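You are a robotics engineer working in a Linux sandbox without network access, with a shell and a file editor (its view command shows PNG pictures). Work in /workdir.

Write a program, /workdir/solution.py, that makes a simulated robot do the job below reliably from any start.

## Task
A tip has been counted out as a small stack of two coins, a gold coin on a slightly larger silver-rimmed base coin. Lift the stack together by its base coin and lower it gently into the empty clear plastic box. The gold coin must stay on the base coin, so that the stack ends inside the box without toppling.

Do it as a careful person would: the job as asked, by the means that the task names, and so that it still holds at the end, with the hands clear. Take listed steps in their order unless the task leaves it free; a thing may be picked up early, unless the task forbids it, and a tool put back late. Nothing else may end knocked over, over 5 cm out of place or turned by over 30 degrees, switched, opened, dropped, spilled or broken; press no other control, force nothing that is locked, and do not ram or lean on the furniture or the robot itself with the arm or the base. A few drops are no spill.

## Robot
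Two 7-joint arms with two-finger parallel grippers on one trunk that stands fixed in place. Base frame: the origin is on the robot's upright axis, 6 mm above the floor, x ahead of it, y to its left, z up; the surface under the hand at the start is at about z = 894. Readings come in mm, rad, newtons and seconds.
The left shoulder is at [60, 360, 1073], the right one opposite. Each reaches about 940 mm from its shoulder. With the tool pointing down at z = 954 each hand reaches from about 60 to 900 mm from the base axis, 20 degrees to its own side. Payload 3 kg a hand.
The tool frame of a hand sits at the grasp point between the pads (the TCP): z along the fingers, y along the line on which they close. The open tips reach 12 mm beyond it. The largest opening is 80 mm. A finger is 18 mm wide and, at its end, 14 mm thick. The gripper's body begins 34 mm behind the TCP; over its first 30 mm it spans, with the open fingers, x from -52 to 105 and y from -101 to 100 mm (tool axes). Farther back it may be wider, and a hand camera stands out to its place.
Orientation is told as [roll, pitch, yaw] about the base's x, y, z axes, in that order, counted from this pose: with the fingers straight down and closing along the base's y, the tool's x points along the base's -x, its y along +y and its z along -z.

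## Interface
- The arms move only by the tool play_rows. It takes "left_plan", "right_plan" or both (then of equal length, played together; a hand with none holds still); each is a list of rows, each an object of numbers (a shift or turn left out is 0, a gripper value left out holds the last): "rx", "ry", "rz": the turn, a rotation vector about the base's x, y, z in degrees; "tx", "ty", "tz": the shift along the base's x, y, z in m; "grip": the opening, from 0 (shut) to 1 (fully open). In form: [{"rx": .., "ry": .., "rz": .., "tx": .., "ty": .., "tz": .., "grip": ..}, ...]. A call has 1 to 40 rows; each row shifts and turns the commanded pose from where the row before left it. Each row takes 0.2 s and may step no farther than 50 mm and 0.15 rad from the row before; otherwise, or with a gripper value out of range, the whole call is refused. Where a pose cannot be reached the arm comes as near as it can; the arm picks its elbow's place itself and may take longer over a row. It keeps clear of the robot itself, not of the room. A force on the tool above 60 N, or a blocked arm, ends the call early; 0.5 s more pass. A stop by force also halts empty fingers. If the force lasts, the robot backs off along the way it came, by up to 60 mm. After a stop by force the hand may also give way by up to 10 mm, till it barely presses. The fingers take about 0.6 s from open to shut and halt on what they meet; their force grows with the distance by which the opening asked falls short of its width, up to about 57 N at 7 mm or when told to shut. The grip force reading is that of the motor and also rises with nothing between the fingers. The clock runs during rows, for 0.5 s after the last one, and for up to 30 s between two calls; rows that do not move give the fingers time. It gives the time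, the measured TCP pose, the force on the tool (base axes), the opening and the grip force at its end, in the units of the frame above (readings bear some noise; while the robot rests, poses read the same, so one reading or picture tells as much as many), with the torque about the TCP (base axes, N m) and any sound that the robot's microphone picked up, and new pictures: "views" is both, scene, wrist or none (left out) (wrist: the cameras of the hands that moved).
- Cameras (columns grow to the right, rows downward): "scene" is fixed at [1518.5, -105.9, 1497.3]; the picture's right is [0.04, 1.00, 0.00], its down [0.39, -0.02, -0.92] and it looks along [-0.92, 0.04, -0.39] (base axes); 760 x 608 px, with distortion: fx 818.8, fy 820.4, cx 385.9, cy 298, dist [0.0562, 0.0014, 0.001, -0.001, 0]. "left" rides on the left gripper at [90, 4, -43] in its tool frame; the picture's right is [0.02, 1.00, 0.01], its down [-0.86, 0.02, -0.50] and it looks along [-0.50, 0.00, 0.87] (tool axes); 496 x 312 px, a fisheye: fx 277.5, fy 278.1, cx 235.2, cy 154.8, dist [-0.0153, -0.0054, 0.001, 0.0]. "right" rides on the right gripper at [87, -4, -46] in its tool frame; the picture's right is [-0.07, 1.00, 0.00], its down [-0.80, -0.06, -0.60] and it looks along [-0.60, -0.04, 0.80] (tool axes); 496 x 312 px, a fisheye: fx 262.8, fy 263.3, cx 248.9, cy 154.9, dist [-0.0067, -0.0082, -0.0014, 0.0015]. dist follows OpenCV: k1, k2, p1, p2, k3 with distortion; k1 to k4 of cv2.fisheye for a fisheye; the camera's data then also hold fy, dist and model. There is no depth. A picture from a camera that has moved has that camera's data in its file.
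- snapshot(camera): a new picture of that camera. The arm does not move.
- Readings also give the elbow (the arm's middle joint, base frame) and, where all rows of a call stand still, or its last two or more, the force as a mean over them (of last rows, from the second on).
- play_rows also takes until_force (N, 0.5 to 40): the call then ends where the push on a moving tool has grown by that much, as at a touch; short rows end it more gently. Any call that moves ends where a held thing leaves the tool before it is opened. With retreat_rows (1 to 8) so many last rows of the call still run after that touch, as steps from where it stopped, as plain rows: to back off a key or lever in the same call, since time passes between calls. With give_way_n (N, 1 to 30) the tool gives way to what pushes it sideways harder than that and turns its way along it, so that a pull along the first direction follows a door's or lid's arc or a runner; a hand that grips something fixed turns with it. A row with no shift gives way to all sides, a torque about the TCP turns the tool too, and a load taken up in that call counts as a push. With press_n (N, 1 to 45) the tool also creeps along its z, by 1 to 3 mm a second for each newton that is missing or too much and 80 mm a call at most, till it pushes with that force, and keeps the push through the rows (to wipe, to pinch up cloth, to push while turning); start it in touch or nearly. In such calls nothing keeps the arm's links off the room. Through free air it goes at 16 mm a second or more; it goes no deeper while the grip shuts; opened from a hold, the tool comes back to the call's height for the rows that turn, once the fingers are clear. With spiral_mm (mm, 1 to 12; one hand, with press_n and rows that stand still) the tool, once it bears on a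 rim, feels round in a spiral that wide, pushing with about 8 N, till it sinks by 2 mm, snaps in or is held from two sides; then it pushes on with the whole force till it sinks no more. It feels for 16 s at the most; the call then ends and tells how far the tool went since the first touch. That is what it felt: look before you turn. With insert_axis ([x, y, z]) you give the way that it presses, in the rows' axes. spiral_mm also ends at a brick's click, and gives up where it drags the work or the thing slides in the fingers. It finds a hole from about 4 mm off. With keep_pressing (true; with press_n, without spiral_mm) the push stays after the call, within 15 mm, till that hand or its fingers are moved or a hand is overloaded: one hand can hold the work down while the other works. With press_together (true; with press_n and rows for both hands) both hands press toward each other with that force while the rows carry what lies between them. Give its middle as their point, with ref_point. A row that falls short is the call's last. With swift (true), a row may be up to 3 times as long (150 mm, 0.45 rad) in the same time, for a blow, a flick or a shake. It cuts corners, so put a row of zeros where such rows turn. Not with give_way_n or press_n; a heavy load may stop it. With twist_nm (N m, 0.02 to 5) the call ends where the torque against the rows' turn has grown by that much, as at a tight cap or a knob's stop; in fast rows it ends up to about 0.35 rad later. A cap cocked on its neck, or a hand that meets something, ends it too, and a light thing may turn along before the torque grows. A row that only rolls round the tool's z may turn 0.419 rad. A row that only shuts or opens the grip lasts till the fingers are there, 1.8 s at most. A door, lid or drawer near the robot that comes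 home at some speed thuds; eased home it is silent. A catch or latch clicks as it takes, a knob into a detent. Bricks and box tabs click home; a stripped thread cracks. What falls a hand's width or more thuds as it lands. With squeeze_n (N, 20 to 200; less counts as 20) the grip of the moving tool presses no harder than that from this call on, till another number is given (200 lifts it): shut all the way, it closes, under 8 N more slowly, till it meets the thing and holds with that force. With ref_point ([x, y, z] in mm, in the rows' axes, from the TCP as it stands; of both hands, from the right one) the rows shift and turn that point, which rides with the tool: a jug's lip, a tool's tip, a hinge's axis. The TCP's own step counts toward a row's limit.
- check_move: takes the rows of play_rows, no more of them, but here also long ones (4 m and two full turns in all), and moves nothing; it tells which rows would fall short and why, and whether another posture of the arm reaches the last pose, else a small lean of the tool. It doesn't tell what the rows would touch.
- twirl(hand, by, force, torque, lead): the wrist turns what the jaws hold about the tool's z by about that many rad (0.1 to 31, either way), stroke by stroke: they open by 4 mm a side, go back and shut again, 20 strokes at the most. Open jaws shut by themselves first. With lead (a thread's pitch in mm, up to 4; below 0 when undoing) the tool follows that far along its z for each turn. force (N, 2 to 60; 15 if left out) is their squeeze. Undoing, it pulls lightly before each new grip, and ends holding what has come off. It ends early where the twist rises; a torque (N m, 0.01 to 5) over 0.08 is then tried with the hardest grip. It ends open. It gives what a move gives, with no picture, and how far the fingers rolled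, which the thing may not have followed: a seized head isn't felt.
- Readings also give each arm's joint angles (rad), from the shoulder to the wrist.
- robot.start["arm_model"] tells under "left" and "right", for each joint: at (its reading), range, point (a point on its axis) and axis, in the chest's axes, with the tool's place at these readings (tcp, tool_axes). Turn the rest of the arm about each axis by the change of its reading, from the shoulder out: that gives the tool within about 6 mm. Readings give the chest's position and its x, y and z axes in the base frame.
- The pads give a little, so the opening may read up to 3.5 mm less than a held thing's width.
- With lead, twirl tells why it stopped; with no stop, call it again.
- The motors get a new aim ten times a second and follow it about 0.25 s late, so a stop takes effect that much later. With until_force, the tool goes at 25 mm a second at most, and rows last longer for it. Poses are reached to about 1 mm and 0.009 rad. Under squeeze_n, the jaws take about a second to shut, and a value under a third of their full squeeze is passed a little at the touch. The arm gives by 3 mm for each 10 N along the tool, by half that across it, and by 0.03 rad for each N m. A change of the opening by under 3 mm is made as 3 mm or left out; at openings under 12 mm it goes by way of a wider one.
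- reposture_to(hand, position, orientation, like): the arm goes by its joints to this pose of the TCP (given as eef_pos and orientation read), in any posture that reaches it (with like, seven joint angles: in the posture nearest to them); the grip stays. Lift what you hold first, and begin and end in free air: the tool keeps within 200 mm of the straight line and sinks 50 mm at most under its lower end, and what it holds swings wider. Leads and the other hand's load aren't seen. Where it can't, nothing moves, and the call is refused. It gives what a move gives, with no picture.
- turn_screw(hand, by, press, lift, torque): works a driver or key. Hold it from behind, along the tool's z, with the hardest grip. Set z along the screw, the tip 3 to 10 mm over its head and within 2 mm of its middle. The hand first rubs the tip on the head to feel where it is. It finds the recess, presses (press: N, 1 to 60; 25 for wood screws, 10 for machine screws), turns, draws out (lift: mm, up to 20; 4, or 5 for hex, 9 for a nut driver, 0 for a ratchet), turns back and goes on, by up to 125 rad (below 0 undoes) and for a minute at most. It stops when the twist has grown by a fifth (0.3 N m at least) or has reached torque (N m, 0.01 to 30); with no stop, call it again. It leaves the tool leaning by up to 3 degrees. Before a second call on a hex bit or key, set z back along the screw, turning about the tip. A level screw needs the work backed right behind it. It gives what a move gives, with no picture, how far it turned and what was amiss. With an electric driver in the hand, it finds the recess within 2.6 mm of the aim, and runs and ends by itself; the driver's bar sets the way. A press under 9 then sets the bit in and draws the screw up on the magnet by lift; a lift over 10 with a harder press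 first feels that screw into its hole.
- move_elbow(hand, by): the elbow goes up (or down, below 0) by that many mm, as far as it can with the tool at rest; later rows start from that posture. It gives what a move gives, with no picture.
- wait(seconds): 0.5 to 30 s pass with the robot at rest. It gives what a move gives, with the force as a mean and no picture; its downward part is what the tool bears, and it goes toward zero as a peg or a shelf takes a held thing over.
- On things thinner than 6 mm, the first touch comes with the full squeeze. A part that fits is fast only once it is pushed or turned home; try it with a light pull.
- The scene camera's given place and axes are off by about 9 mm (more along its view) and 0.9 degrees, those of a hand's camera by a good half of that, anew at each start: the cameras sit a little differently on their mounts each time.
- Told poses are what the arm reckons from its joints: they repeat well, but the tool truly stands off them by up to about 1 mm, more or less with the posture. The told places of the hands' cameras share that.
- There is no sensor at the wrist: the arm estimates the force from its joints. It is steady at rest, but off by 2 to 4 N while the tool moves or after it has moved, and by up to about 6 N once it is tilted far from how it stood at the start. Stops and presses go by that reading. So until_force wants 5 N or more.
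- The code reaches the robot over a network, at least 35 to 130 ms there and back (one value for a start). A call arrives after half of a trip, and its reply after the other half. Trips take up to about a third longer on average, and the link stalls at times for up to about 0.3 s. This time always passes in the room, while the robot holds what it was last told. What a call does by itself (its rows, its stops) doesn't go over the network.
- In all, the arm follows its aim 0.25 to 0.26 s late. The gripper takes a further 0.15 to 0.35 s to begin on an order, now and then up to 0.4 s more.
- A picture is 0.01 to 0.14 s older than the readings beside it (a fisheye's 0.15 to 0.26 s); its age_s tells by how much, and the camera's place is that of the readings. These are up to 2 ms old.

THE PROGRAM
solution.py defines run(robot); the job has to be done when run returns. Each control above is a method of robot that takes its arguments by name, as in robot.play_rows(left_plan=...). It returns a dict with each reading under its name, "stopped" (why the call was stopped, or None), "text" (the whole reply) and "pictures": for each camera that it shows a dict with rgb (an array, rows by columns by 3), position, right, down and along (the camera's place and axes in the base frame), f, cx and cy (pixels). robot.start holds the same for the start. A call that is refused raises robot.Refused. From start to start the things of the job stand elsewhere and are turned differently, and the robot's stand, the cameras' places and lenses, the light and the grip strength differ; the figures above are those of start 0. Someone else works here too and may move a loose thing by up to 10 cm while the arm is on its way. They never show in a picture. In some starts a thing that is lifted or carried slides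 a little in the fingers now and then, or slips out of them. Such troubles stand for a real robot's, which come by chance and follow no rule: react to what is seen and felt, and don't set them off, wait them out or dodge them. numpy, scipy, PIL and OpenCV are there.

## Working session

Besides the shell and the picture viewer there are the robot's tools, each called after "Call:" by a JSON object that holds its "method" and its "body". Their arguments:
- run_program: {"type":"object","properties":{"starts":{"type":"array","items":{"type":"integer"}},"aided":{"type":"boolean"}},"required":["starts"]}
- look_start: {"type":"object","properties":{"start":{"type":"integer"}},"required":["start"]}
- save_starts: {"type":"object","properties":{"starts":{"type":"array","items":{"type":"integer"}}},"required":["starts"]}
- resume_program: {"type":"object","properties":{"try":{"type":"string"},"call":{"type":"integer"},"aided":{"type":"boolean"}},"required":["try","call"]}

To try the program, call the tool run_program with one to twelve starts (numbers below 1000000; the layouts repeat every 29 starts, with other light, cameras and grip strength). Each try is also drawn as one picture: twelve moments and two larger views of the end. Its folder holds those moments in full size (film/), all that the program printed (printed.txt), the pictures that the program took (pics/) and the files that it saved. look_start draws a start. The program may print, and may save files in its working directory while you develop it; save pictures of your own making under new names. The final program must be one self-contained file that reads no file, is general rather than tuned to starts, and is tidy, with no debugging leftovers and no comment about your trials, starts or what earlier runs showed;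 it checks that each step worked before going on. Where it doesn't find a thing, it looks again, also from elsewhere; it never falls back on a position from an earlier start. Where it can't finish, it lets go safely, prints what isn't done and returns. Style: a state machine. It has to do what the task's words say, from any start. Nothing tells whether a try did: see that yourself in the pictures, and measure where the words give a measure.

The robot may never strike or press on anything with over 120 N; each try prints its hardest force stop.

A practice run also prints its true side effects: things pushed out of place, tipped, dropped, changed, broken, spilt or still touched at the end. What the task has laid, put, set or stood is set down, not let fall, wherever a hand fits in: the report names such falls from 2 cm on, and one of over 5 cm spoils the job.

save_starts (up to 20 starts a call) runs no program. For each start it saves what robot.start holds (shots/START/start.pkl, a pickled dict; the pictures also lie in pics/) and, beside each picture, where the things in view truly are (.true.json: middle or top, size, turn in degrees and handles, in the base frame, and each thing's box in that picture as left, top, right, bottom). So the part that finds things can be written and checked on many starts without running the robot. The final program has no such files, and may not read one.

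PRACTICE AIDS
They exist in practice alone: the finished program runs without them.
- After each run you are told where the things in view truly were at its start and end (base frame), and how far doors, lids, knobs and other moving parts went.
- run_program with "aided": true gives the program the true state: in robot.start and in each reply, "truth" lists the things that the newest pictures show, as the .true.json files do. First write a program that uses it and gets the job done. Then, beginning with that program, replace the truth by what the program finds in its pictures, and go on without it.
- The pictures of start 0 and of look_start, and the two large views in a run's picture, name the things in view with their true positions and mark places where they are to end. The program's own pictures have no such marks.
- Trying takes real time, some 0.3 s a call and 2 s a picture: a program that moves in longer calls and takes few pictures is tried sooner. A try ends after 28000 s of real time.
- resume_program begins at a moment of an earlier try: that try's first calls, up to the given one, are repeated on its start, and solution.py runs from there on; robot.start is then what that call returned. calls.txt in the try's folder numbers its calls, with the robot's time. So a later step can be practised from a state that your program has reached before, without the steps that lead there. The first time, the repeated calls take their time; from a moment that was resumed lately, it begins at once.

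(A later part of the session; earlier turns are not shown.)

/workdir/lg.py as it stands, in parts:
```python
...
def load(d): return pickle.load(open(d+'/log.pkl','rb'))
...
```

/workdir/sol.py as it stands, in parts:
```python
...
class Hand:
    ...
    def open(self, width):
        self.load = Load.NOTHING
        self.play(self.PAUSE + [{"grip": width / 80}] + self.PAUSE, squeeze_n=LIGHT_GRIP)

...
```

View /tmp/s261.png

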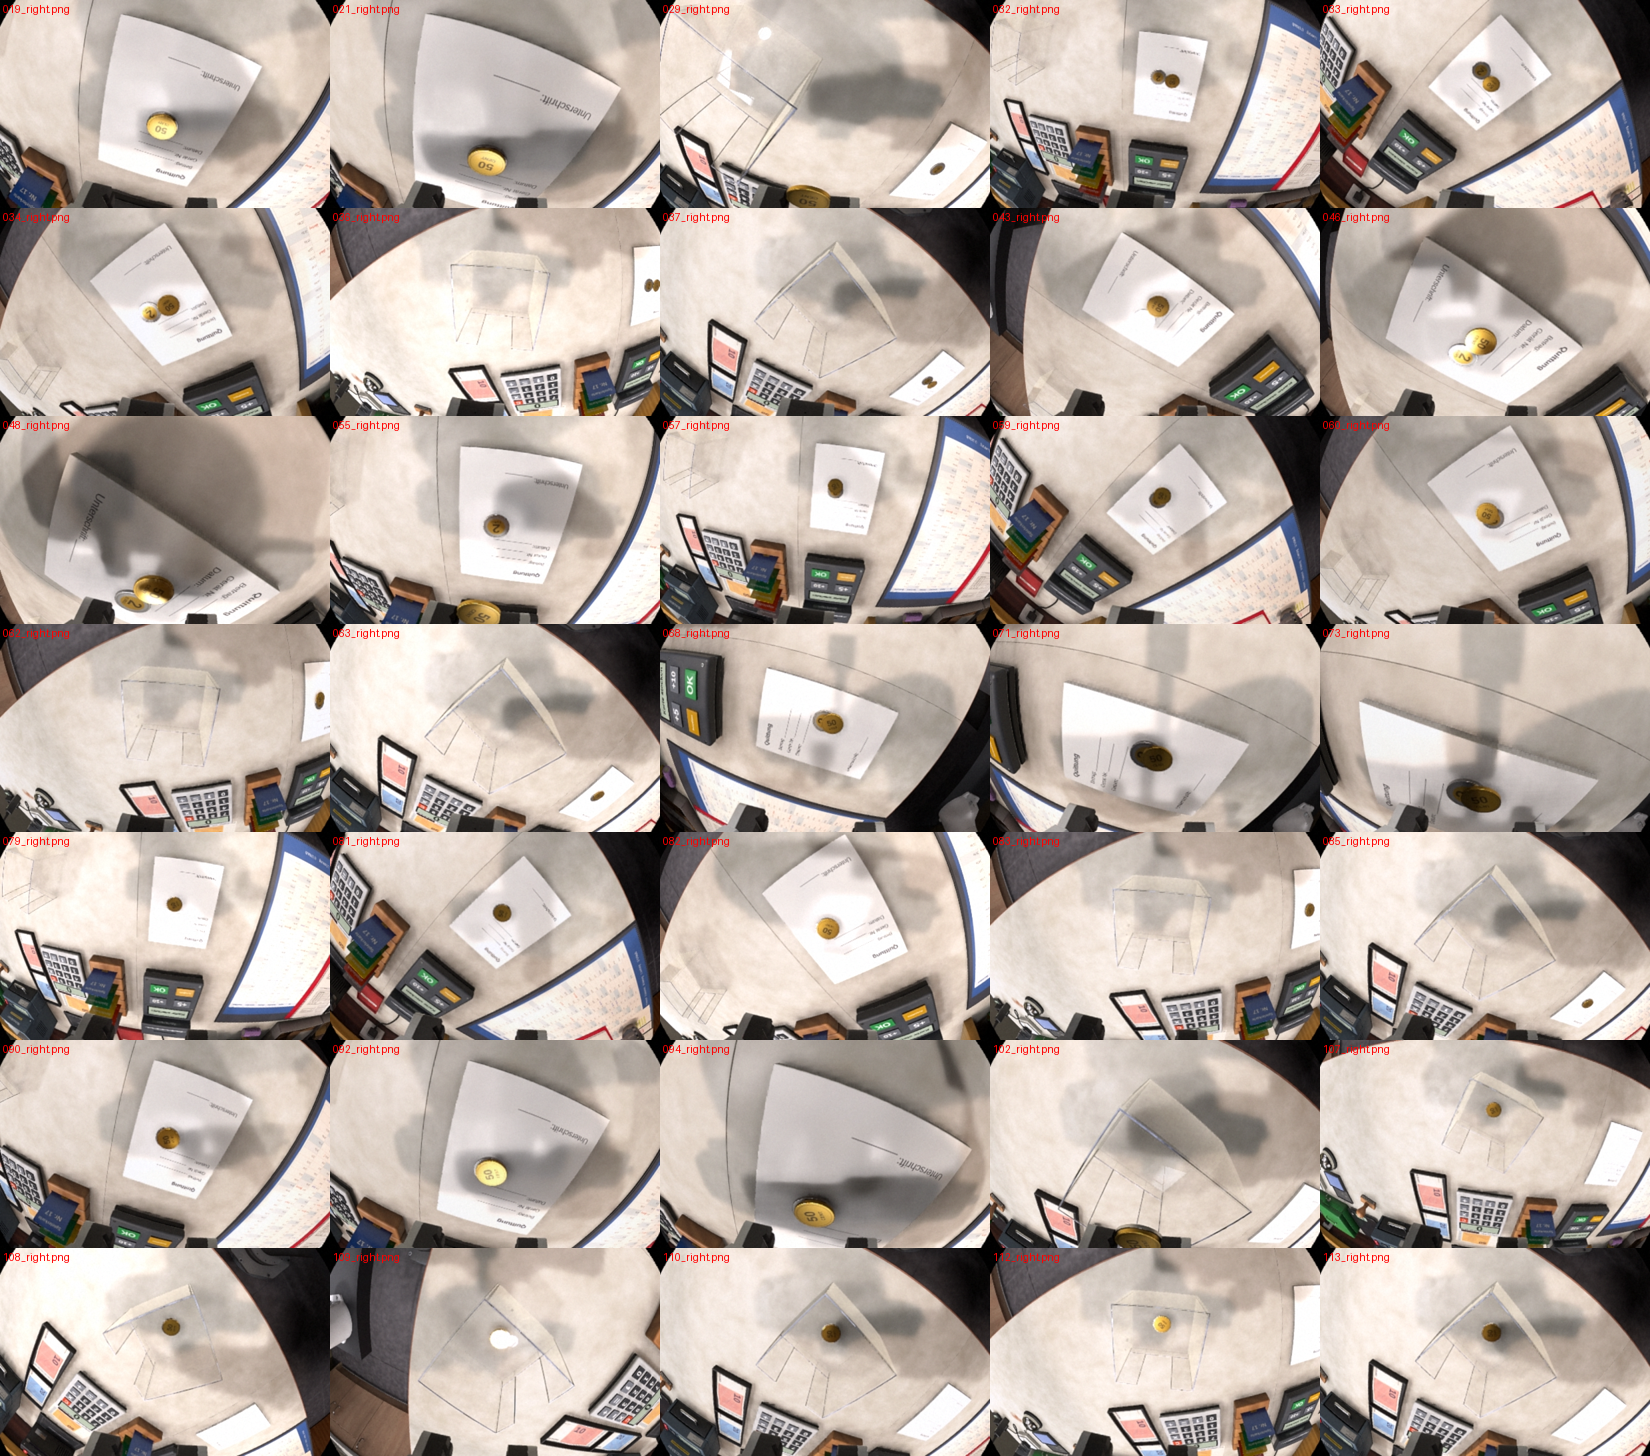

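View /tmp/s256.png

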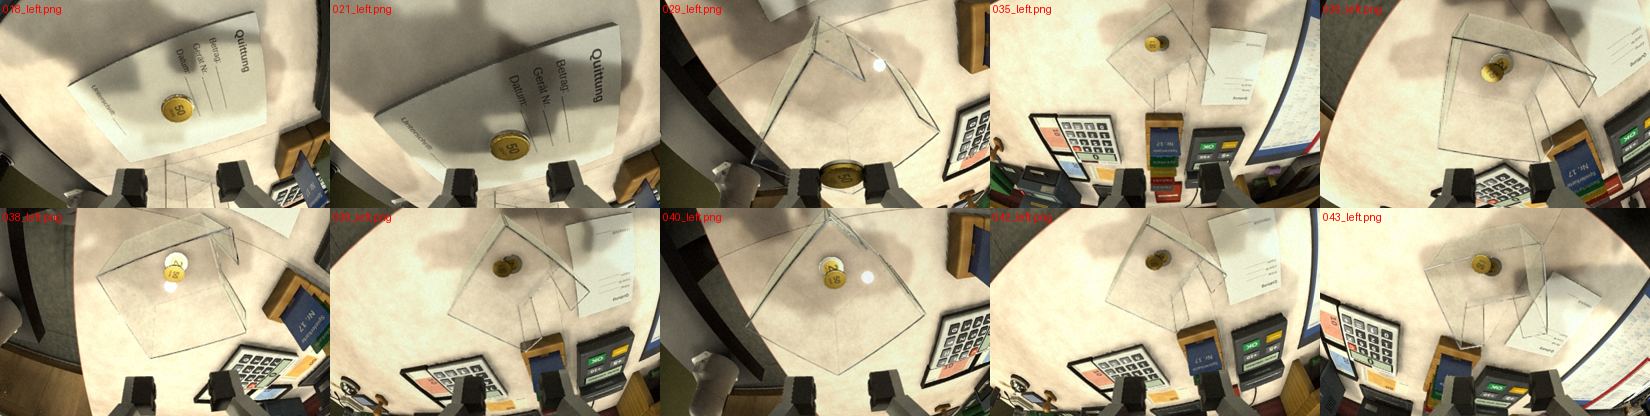

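View /tmp/s264.png

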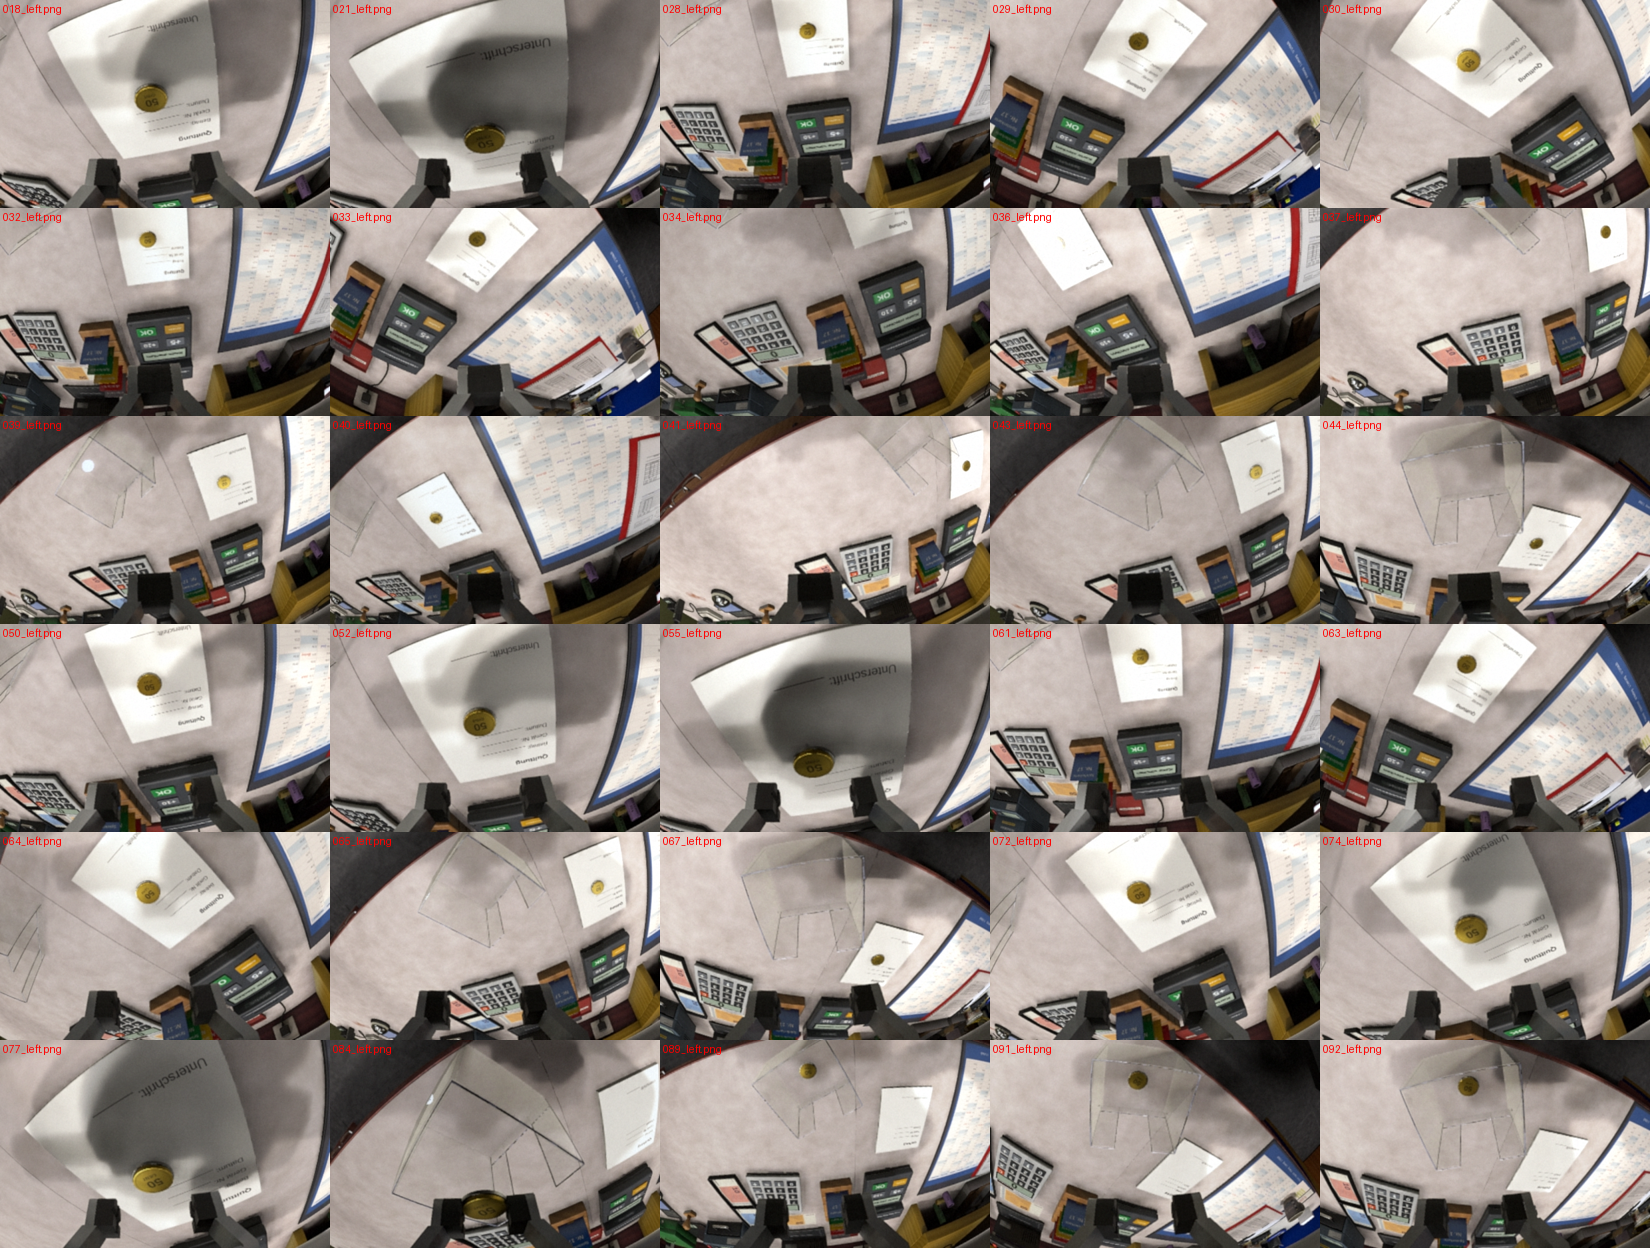

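```bash
cd /workdir && ls -t | head -70 | tr '\n' ' '; echo; ls *.md *.txt 2>/dev/null; ls runs | cut -c1-3 | uniq -c | awk '{printf "%s:%s ", $2,$1}'; echo; cat dev.sh; cat harness.py 2>/dev/null | head -80; cat src/d_coin.py
```

```text
runs src_v20 solution.py sol.py inj_mix.py inj_res4.py fg.pkl fg.py lg2.py inj_edge.py inj_res3.py src ff.py inj_res2.py fe.py fd2.py fd.pkl fd.py fc.py src_v19 fb8.py sol18.py src_v18 fb9.py sol17.py fb7.py fb6.py fb5.py fb4.py fb3.py exp_box.py fb2.py fb.py src_v17 v t_corner.py inj_res.py exp_tip3.py exp_tip2.py inj_tilt.py t_core.py exp_tip.py t_lean.py leanview.py tk.py t_diag.py exp_wall.py exp_wall_v031.py arm.py att.py lev2.py inj_pics.py src_v16 lev.py __pycache__ logit.py up.py lib0.py phase2.py tilt.py phase.py drops4.py drops3.py src_v15 land.py lg.py harness.py t_over.py dev.sh smoke.py 
003:1 004:3 005:12 006:2 007:6 008:3 009:3 010:2 011:2 012:4 013:6 014:6 015:6 016:3 017:4 018:5 019:12 020:6 021:1 022:4 023:4 024:12 025:1 026:6 027:3 028:4 029:3 030:3 031:3 032:4 033:8 034:12 035:12 036:4 037:1 038:4 039:6 040:1 041:1 042:1 043:1 044:1 045:1 046:8 047:1 048:1 049:1 050:1 051:1 052:1 053:1 054:1 055:12 056:12 057:5 058:12 059:12 060:12 061:2 062:1 063:1 064:1 065:1 066:1 067:8 068:1 069:2 070:2 071:1 072:1 073:6 074:12 075:12 
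sh build.sh; cat sol.py harness.py $1 > solution.py; python smoke.py 2>&1 | tail -4; python -m pyflakes sol.py 2>/dev/null


# ---- development harness (not part of the final program)
import pickle, traceback, time
def _wrap(job, log):
    for st in State:
        n = st.name.lower()
        if hasattr(job, n):
            def mk(f, n):
                def g():
                    log.append(('state', n, None))
                    try: return f()
                    finally:
                        h = job.hand
                        log.append(('after', n, dict(gold=job.gold and job.gold.place.copy(), base=job.base and job.base.place.copy(), box=job.box and (job.box.pose, job.box.score), counter=job.counter, side=h and h.side, mount=h and h.mount.copy(), pos=h and h.reading('eef_pos'), yaw=h and h.yaw, w=h and h.reading('grip_width'), t=h and h.reply['t'], hints=(list(job.coin_hints), list(job.box_hints)))))
                return g
            setattr(job, n, mk(getattr(job, n), n))
class _Robot:
    def __init__(s, r, log): s.r, s.log, s.start, s.Refused = r, log, r.start, r.Refused
    def play_rows(s, **k):
        try: r = s.r.play_rows(**k)
        except s.Refused as e: print('REFUSED', e); raise
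        s.log.append(('call', k, r)); return r
def run(robot):
    log = [('start', None, robot.start)]
    job = Job(_Robot(robot, log))
    if 'inject' in globals(): inject(job, log)
    _wrap(job, log)
    try: job.run()
    finally:
        pickle.dump(log, open('log.pkl', 'wb'))
        ab = dict(survey='S', decide='', find_gold='g', find_base='e', find_box='b', lift='U', hover='H', approach='A', grip='G', carry='C', lower='L', release='R', finish='F')
        print(''.join(ab.get(n, '[%s]' % n) for k, n, _ in log if k == 'state'))


# --------------------------------------------------------- finding the coins

@dataclass
class Disc:
    """A round yellow patch: the gold coin, or the middle of the base coin."""
    view: View
    place: np.ndarray
    pixel: np.ndarray
    radius: float
    roundness: float        # the share of the outline that lies on the circle
    level: float            # the yellowness at the outline
    glare: bool

    @property
    def xy(self):
        return self.place[:2]

    def may_have_radius(self, radius):
        return -2.6 < self.radius - radius < 1.6


@dataclass
class Coin:
    """A coin's top, as worked out from several sightings."""
    place: np.ndarray
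    sightings: list

    @property
    def xy(self):
        return self.place[:2]

    def outlines(self):
        """The sightings measured anew, at the coin's place and with the corrected camera."""
        discs = [measure_disc(disc.view, self.xy, self.place[2]) for disc in self.sightings]
        return [disc for disc in discs if disc]

    def has_radius(self, radius):
        radii = [disc.radius for disc in self.outlines()]
        return bool(radii) and -1.9 < np.median(radii) - radius < 1.0

    def base_offset(self):
        """From this gold coin to the base coin, if that shows under or beside it; else None."""
        areas, offsets = zip(*map(core_beside, self.outlines()))
        return offsets[np.argmax(areas)] if np.median(areas) > 15 else None


def fit_circle(points, tolerance):
    """Centre, radius and share of points of the circle that most of an outline lies on."""
    def through(chosen):
        a, b, c = np.linalg.lstsq(at_height(2 * chosen, 1.0), (chosen ** 2).sum(1), rcond=None)[0]
        return np.array([a, b]), np.sqrt(max(c + a * a + b * b, 0))

    def near(centre, radius):
        return np.abs(length(points - centre) - radius) < tolerance

    count = len(points)
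    triples = [(n + gap * np.arange(3)) % count
               for gap in (count // 3, count // 5) for n in range(0, count, 2)]
    inliers = max((near(*through(points[triple])) for triple in triples), key=np.sum)
    centre, radius = through(points[inliers])
    return centre, radius, near(centre, radius).mean()


def measure_disc(view, xy, z):
    """The round yellow patch about this place, or None."""
    origin = view.pose()[0]
    slant = (xy - origin[:2]) / (origin[2] - z)
    pixel_size = length(at_height(xy, z) - origin) / view.picture["f"]
    spokes = heading(np.arange(48) * np.pi / 24)
    radii = np.arange(0, 22, 0.2)
    for _ in range(3):
        pixels = view.project(at_height(xy + spokes[:, None] * radii[:, None], z))
        if not view.shows(pixels[:, radii < GOLD_RADIUS], 1).all():
            return None
        brightness, yellow, _ = np.moveaxis(view.sample(view.tones, pixels), -1, 0)
        inside, around = yellow[:, radii < 8], np.median(yellow[:, radii > 17])
        contrast = np.median(inside) - around
        if contrast < 0.12:
            return None
        level = around + contrast / 2
        beyond = (yellow < level) & (radii > 6)
        beyond[:, -1] = True
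        reach = radii[beyond.argmax(1)] - np.abs(spokes @ slant) * GOLD_THICK / 2
        shift, radius, roundness = fit_circle(spokes * reach[:, None], 0.4 + 0.4 * pixel_size)
        if not 7 < radius < 15.5:
            return None
        xy = xy + shift
    shade = np.percentile(view.tones[..., 0], 75) - np.median(brightness[:, radii > 17])
    if roundness < 0.5 or shade > 1.0:
        return None
    glare = np.percentile(yellow[:, radii < radius - 2.5], 3) < around + 0.6 * contrast
    place = at_height(xy, z)
    return Disc(view, place, view.project(place), radius, roundness, level, glare)


def shows_gold(view, place):
    """Whether most of a coin's area here is yellow, even if glare or shade spoil its outline."""
    offsets = square_grid((0, 0), 22, 0.5)
    yellow = view.sample(view.tones, view.project(place + at_height(offsets, 0.0)))[..., 1]
    around = np.median(yellow[length(offsets) > 17])
    return np.mean(yellow[length(offsets) < 11] > around + 0.1) > 0.7


def disc_kernel(radius, size):
    return (length(square_grid((0, 0), size, 1)) <= radius).astype(np.float32)


def yellow_spots(view, centre, half, z, contrast):
    """The coin-sized spots within `half` of `centre` that are yellower than the ground about."""
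    step = 1.5
    grid = square_grid(centre, half + 20, step)
    pixels = view.project(at_height(grid, z))
    yellow = view.sample(view.tones, pixels)[..., 1]
    kernel = disc_kernel(8 / step, 6)
    soft = blurred(yellow, 1.5)
    ring = [np.roll(soft, np.round(spoke * 18 / step).astype(int), (0, 1))
            for spoke in heading(np.arange(12) * np.pi / 6)]
    score = cv2.filter2D(yellow, -1, kernel / kernel.sum()) - np.sort(ring, 0)[-4] - contrast
    score *= view.shows(pixels) & (np.abs(grid - centre).max(-1) <= half)
    return [grid[cell] for cell in peaks(score, 9, 25)]


def find_discs(view, centre, half, z):
    """The coin-sized yellow discs within `half` of `centre`, the roundest first."""
    discs = []
    for xy in yellow_spots(view, centre, half, z, contrast=0.1):
        disc = measure_disc(view, xy, z)
        if disc and all(length(disc.xy - other.xy) > 8 for other in discs):
            discs.append(disc)
    return sorted(discs, key=lambda disc: -disc.roundness)


def core_beside(gold):
    """What shows of a base coin's yellow middle near the gold disc: its area and its offset."""
    step = 0.5
    offsets = square_grid((0, 0), 56, step)
    pixels = gold.view.project(gold.place + at_height(offsets, 0.0))
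    yellow = gold.view.sample(gold.view.tones, pixels)[..., 1]
    votes = np.where(yellow > gold.level, 1.0, -1.0) * (length(offsets) > gold.radius + 1.5)
    area = cv2.filter2D(votes, -1, disc_kernel((CORE_RADIUS - 1.2) / step, 20)) * step ** 2
    area *= length(offsets) < 45
    return area.max(), offsets[np.unravel_index(area.argmax(), area.shape)]


def triangulate(discs, z, z_spread, mount, mount_spread):
    """The coin's place, the camera's mount error and the worst misfit among the sightings."""
    sizes = [length(d.place - d.view.pose()[0]) / d.view.picture["f"] for d in discs]

    def misfits(guess):
        return np.array([(disc.view.project(guess[:3], guess[3:]) - disc.pixel) * size
                         for disc, size in zip(discs, sizes)])

    def residuals(guess):
        priors = np.r_[(guess[2] - z) / z_spread, (guess[3:] - mount) / mount_spread]
        return np.r_[misfits(guess).ravel() / 0.4, priors]

    fit = least_squares(residuals, np.r_[discs[-1].place, mount], x_scale="jac").x
    return fit[:3], fit[3:], length(misfits(fit)).max()
```

```bash
cd /workdir && cat src/b_view.py | sed -n 28,140p
```

```text
def length(vectors):
    return np.linalg.norm(vectors, axis=-1)


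def lattice(*axes):
    return np.stack(np.meshgrid(*axes, indexing="ij"), -1)


def square_grid(centre, half, step):
    offsets = np.arange(-half, half + step / 2, step)
    return lattice(centre[0] + offsets, centre[1] + offsets)


def peaks(score, spacing, count):
    """Indices of the highest local maxima of a map."""
    cells = np.argwhere((score == ndimage.maximum_filter(score, spacing)) & (score > 0))
    return [tuple(cell) for cell in cells[np.argsort(-score[tuple(cells.T)])[:count]]]


def blurred(image, sigma):
    return cv2.GaussianBlur(image, (0, 0), sigma)


# ------------------------------------------------------------------- cameras

LINE_TURNS = 16


def log_tones(rgb):
    """Brightness, yellowness and redness, on a log scale so that a shadow keeps the colour."""
    r, g, b = np.moveaxis(np.log(rgb.astype(np.float32) + 12), -1, 0)
    return np.stack([(r + g + b) / 3, (r + g) / 2 - b, r - g], -1)


def thin_lines(rgb):
    """Thin dark or bluish lines on a plain ground: one map per direction, stacked."""
    smooth = blurred(rgb, 0.7)
    ground = log_tones(cv2.medianBlur(smooth.round().astype(np.uint8), 11))
    detail = log_tones(smooth) - ground
    signal = -detail[..., 0] - 2.0 * detail[..., 1]
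    signal = np.maximum(signal, np.maximum(-2.5 * detail[..., 1], 0.5 * detail[..., 0]))
    lit = ground[..., 0] > np.percentile(ground[..., 0], 75) - 1.2
    noise = 1.5 * np.median(np.abs(detail[..., 0] + 2.0 * detail[..., 1])[lit])
    lines = np.clip((signal - noise) / (0.03 + 2 * noise), 0, 1) * lit
    busy = cv2.medianBlur(cv2.convertScaleAbs(detail[..., 0], alpha=1000), 19) / 1000
    plain = 1 / (1 + (np.maximum(busy - noise / 2, 0) / 0.022) ** 4)
    offsets = lattice(*[np.arange(-12, 13)] * 2)[..., ::-1]
    maps = []
    for turn in range(LINE_TURNS):
        along, across = np.moveaxis(turned(offsets, -turn * np.pi / LINE_TURNS), -1, 0)
        core, flank = (np.exp(-along ** 2 / 32 - across ** 2 / (2 * w * w)) for w in (0.8, 5))
        kernel = core / core.sum() - 1.3 * flank / flank.sum()
        maps.append(2 * cv2.filter2D(lines, -1, kernel) * plain)
    return np.vstack(maps).astype(np.float32)


class View:
    """A picture and its camera. `mount` corrects the camera's told place and axes."""

    def __init__(self, picture, mount=None):
        self.picture = picture
        self.mount = np.zeros(6) if mount is None else mount
        self.rgb = np.asarray(picture["rgb"], np.float32)

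    def pose(self, mount=None):
        mount = self.mount if mount is None else mount
        axes = np.array([self.picture[key] for key in ("right", "down", "along")], float)
        origin = np.asarray(self.picture["position"], float) + mount[:3] @ axes
        return origin, Rotation.from_rotvec(mount[3:]).as_matrix() @ axes

    def project(self, points, mount=None):
        p = self.picture
        origin, axes = self.pose(mount)
        x, y, z = np.moveaxis((points - origin) @ axes.T, -1, 0)
        k = np.r_[p.get("dist", []), np.zeros(5)]
        if p.get("model") == "fisheye":
            r = np.hypot(x, y) + 1e-9
            angle = np.minimum(np.arctan2(r, z), 1.6)
            a2 = angle * angle
            gain = angle * (1 + a2 * (k[0] + a2 * (k[1] + a2 * (k[2] + a2 * k[3])))) / r
            u, v = x * gain, y * gain
        else:
            x, y = (np.clip(w / np.maximum(z, 1.0), -2, 2) for w in (x, y))
            r2 = x * x + y * y
            gain = 1 + r2 * (k[0] + r2 * (k[1] + r2 * k[4]))
            u = x * gain + 2 * k[2] * x * y + k[3] * (r2 + 2 * x * x)
            v = y * gain + 2 * k[3] * x * y + k[2] * (r2 + 2 * y * y)
        return np.stack([p["cx"] + p["f"] * u, p["cy"] + p.get("fy", p["f"]) * v], -1)

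    def shows(self, pixels, margin=3):
        size = np.array(self.rgb.shape[1::-1])
        return np.all((pixels > margin) & (pixels < size - 1 - margin), -1)

    @staticmethod
    def sample(image, pixels):
        """The image at a two-dimensional array of pixel places."""
        return cv2.remap(image, pixels.astype(np.float32), None, cv2.INTER_LINEAR,
                         borderMode=cv2.BORDER_REPLICATE)

    @cached_property
    def tones(self):
        return log_tones(self.rgb)

    @cached_property
    def bare(self):
        """1 where the picture is as light and as pale as the counter, else 0."""
        tones = blurred(self.tones, 1.5)
        light = tones[..., 0] > np.percentile(tones[..., 0], 65)
        change = tones - np.median(tones[light], 0)
        pale = (change[..., 0] > -0.6) & (length(change[..., 1:]) < 0.2)
        return cv2.erode(pale.astype(np.float32), np.ones((3, 3)))

    @cached_property
```

```bash
cd /workdir && for f in lev.py lev2.py tilt.py att.py; do echo "== $f"; head -40 $f | cut -c1-200; done; cat runs/075_start256/pics/029_left.json
```

```text
== lev.py
import pickle,sys,numpy as np
from scipy.spatial.transform import Rotation as R
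np.set_printoptions(precision=2,suppress=True,linewidth=200)
for d in sys.argv[1:]:
    cur='';out=[];g=None;res=None
    for k,a,r in pickle.load(open(d+'/log.pkl','rb')):
        if k=='state': cur=a
        if k=='call':
            s='left' if 'left_plan' in a else 'right'; A=R.from_euler('xyz',r[s+'_orientation'])
            if cur=='grip': g=A
            if cur=='lower': out=[]
            if cur in('lower','release'): p=np.array(r[s+'_eef_pos']); out.append('%s z%.1f f%.0f'%(np.degrees((A*g.inv()).apply([0,0,1])[:2]),p[2],r[s+'_wrist_force'][2]))
        if k=='after' and a=='find_gold' and out: res=r['gold'] is not None and (r['gold']-p)[:2]
    print(d[5:],' '.join(out),res)
== lev2.py
import pickle,sys,numpy as np
from lib0 import truth
from scipy.spatial.transform import Rotation as R
np.set_printoptions(precision=2,suppress=True,linewidth=200)
for d in sys.argv[1:]:
    print(d); cur='';g=None;q0=None
    for k,a,r in pickle.load(open(d+'/log.pkl','rb')):
        if k=='state': cur=a
        if k=='call' and cur in('grip','lift','hover','lower','release'):
            s='left' if 'left_plan' in a else 'right'; A=R.from_euler('xyz',r[s+'_orientation'])
            if cur=='grip': g=A
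            p=np.array(r[s+'_eef_pos']); T=''
            for n in('two euro coin','fifty cent coin','note box'):
                t=r.get('truth') and truth(r,n)
                if t: T+=' %s%s t%g'%(n[0],(np.array(t['centre'])-p).round(1) if n[0]!='n' else '',t['tilt'])
            print(cur[:3],np.degrees((A*g.inv()).apply([0,0,1])[:2]),'z%.1f f%.0f w%.1f F%.0f'%(p[2],r[s+'_wrist_force'][2],r[s+'_grip_width'],r[s+'_grip_force']),T)
== tilt.py
import pickle,sys,numpy as np
np.set_printoptions(precision=2,suppress=True,linewidth=200)
L=[l for d in sys.argv[1:] for l in pickle.load(open(d+'/drops.pkl','rb'))]
L=[l for l in L if l[1]['w']>23.3 and np.hypot(*l[1]['off'])<3.2 and l[1]['zc']>15]
off=np.array([np.hypot(*l[2]) for l in L])
n=lambda v:np.linalg.norm(v,axis=-1)
bef=n(np.array([l[1]['hist'][-1]+l[1]['want'] for l in L])); aft=n(np.array([l[1]['after'] for l in L])); lean=n(np.array([l[1]['lean'] for l in L]))
tt=np.array([min(l[1]['tilt'],180-l[1]['tilt']) for l in L])
for nm,v in(('before',bef),('after',aft),('lean',lean),('lg',n(np.array([l[1]['lg'] for l in L]))),('h',np.array([l[1]['z'] for l in L]))):
    o=np.argsort(v,kind='stable'); print(nm,' '.join('%.2f:%.0f/%.0f/t%.0f'%(v[c].mean(),100*(off[c]>2.5).mean(),100*(off[c]>9).mean(),100*(tt[c]>0).mean()) for c in np.array_split(o,8)))
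print('iterations',np.bincount([len(l[1]['hist'])-1 for l in L]))
for l in L[3:9]: print(l[1]['hist'].round(2).tolist(),(l[1]['after']-l[1]['want']).round(2))
== att.py
import pickle,sys,numpy as np
from scipy.spatial.transform import Rotation as R
f=lambda v:'['+' '.join('%3.0f'%x for x in v)+']'
for d in sys.argv[1:]:
    L=pickle.load(open(d+'/log.pkl','rb')); print(d); cur=''
    C={s:R.from_euler('xyz',L[0][2][s+'_orientation']) for s in('left','right')}
    for k,a,r in L:
        if k=='state': cur=a
        if k=='call':
            s='left' if 'left_plan' in a else 'right'; A=R.from_euler('xyz',r[s+'_orientation']); tot=np.zeros(6)
            for w in a[s+'_plan']:
                v=np.array([w.get(x,0) for x in('rx','ry','rz','tx','ty','tz')],float); tot+=v
                C[s]=R.from_rotvec(v[:3],degrees=True)*C[s]
            t=lambda X:(lambda n:1000*np.array([-n[1],n[0]]))(X.apply([0,0,1.]))
            print(cur[:7].ljust(7),'ask',f(np.radians(tot[:3])*1000),'d%3.0f'%(1000*np.linalg.norm(tot[3:])),'cmd',f(t(C[s])),'is',f(t(A)),'S' if r['stopped'] else '')
{"position": [599.9, 12.4, 1061.7], "right": [0.8866, -0.4626, -0.0037], "down": [-0.3642, -0.7027, 0.6112], "along": [-0.2853, -0.5406, -0.7915], "f": 268.7, "cx": 245.5, "cy": 158.3, "fy": 269.3, "dist": [-0.0063, 0.0045, 0.0006, 0.0001], "model": "fisheye", "age_s": 0.164}
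```

```bash
cd /workdir && cat > /tmp/hov.py <<'E'
import json,glob,sys,os,numpy as np
from PIL import Image,ImageDraw
from scipy.spatial.transform import Rotation as R
np.set_printoptions(precision=2,suppress=True,linewidth=200)
tiles=[]
for d in sorted(sum((glob.glob('runs/%s_*'%r) for r in sys.argv[1:]),[])):
    fs=[f for f in sorted(glob.glob(d+'/pics/*.json')) if 'scene' not in f][2:]
    P=[json.load(open(f)) for f in fs]
    z=np.array([p['position'][2] for p in P])
    low=[i for i in range(len(z)) if z[i]<z.min()+8]
    i=low[-1]
    if i+1>=len(P): continue
    A=lambda p:R.from_matrix(np.array([p['right'],p['down'],p['along']]).T)
    rv=(A(P[i+1])*A(P[i]).inv()).as_rotvec(degrees=True)
    side=fs[i].split('_')[-1][:-5]
    p0=json.load(open(d+'/pics/000_%s.json'%side))
    e=lambda p:(A(p)*A(p0).inv())
    print(d[5:],side,len(P),'grip->hover',rv,'yaw %.0f'%e(P[i]).as_euler('xyz',degrees=True)[2],'lean0',np.degrees(e(P[i]).apply([0,0,1])[:2]),'lean1',np.degrees(e(P[i+1]).apply([0,0,1])[:2]))
    im=Image.open(fs[i+1][:-4]+'png').convert('RGB'); w,h=im.size
    t=im.crop((w//2-75,h-90,w//2+75,h)).resize((375,225),Image.LANCZOS); ImageDraw.Draw(t).text((3,3),d[-3:],fill=(255,0,0)); tiles.append(t)
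n=4;im=Image.new('RGB',(375*n,225*((len(tiles)+n-1)//n)))
for i,t in enumerate(tiles): im.paste(t,(375*(i%n),225*(i//n)))
im.save('/tmp/hov.png')
E
python3 /tmp/hov.py 074 075
```

```text
074_start241 left 15 grip->hover [ 0.15  0.54 -0.39] yaw -120 lean0 [-0.04 -0.19] lean1 [ 0.5  -0.33]
074_start242 left 26 grip->hover [ 0.37 -0.22  0.04] yaw -4 lean0 [0.13 0.41] lean1 [-0.1   0.04]
074_start243 right 15 grip->hover [-0.2   0.47 -0.02] yaw -42 lean0 [-0.19  0.02] lean1 [0.28 0.22]
074_start244 right 17 grip->hover [0.04 0.52 0.08] yaw 32 lean0 [-0.29  0.08] lean1 [0.22 0.04]
074_start245 left 16 grip->hover [-0.44 -0.01  0.02] yaw 6 lean0 [-0.12 -0.38] lean1 [-0.13  0.07]
074_start246 right 15 grip->hover [ 0.36  0.03 -0.07] yaw -0 lean0 [-0.07  0.35] lean1 [-0.04 -0.  ]
074_start247 left 15 grip->hover [0.05 0.41 0.13] yaw -0 lean0 [-0.1  -0.03] lean1 [ 0.31 -0.08]
074_start248 right 15 grip->hover [0.39 0.21 0.  ] yaw -20 lean0 [-0.22  0.24] lean1 [-0.01 -0.15]
074_start249 left 16 grip->hover [ 0.05 -0.01  0.01] yaw -34 lean0 [0.15 0.07] lean1 [0.14 0.02]
074_start250 left 15 grip->hover [ 0.1   0.33 -0.03] yaw -34 lean0 [-0.34  0.08] lean1 [-0.01 -0.01]
074_start251 right 15 grip->hover [-0.29  0.06 -0.08] yaw -12 lean0 [ 0.16 -0.11] lean1 [0.21 0.18]
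074_start252 left 15 grip->hover [ 0.17 -0.27  0.01] yaw 0 lean0 [0.19 0.05] lean1 [-0.08 -0.12]
075_start253 left 83 grip->hover [ 0.15 -0.44  0.01] yaw -94 lean0 [0.1  0.12] lean1 [-0.34 -0.03]
075_start254 right 60 grip->hover [  0.01  -0.61 -26.12] yaw 40 lean0 [0.24 0.05] lean1 [-0.36  0.06]
075_start255 right 15 grip->hover [-0.45  0.11 -0.02] yaw -6 lean0 [-0.09 -0.36] lean1 [0.02 0.09]
075_start256 left 23 grip->hover [-0.01  0.17  0.04] yaw -112 lean0 [ 0.1  -0.02] lean1 [ 0.27 -0.01]
075_start257 right 15 grip->hover [ 0.39  0.05 -0.01] yaw -30 lean0 [0.1  0.24] lean1 [ 0.15 -0.15]
075_start258 left 18 grip->hover [-0.09 -0.16 -0.05] yaw -38 lean0 [ 0.08 -0.07] lean1 [-0.08  0.02]
075_start259 right 15 grip->hover [-0.23 -0.31  0.05] yaw 0 lean0 [ 0.32 -0.2 ] lean1 [0.01 0.03]
075_start260 left 16 grip->hover [ 0.36 -0.08  0.  ] yaw 18 lean0 [0.13 0.46] lean1 [0.05 0.1 ]
075_start261 right 42 grip->hover [ 0.09  0.35 -0.05] yaw 12 lean0 [-0.27  0.06] lean1 [ 0.07 -0.04]
075_start262 left 15 grip->hover [ 0.28 -0.24 -0.03] yaw -16 lean0 [0.34 0.14] lean1 [ 0.1  -0.14]
075_start263 left 17 grip->hover [-0.31 -0.12  0.  ] yaw 4 lean0 [ 0.22 -0.04] lean1 [0.1  0.27]
075_start264 left 39 grip->hover [-0.1  -0.07 -0.04] yaw -24 lean0 [ 0.08 -0.11] lean1 [ 0.01 -0.01]
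```

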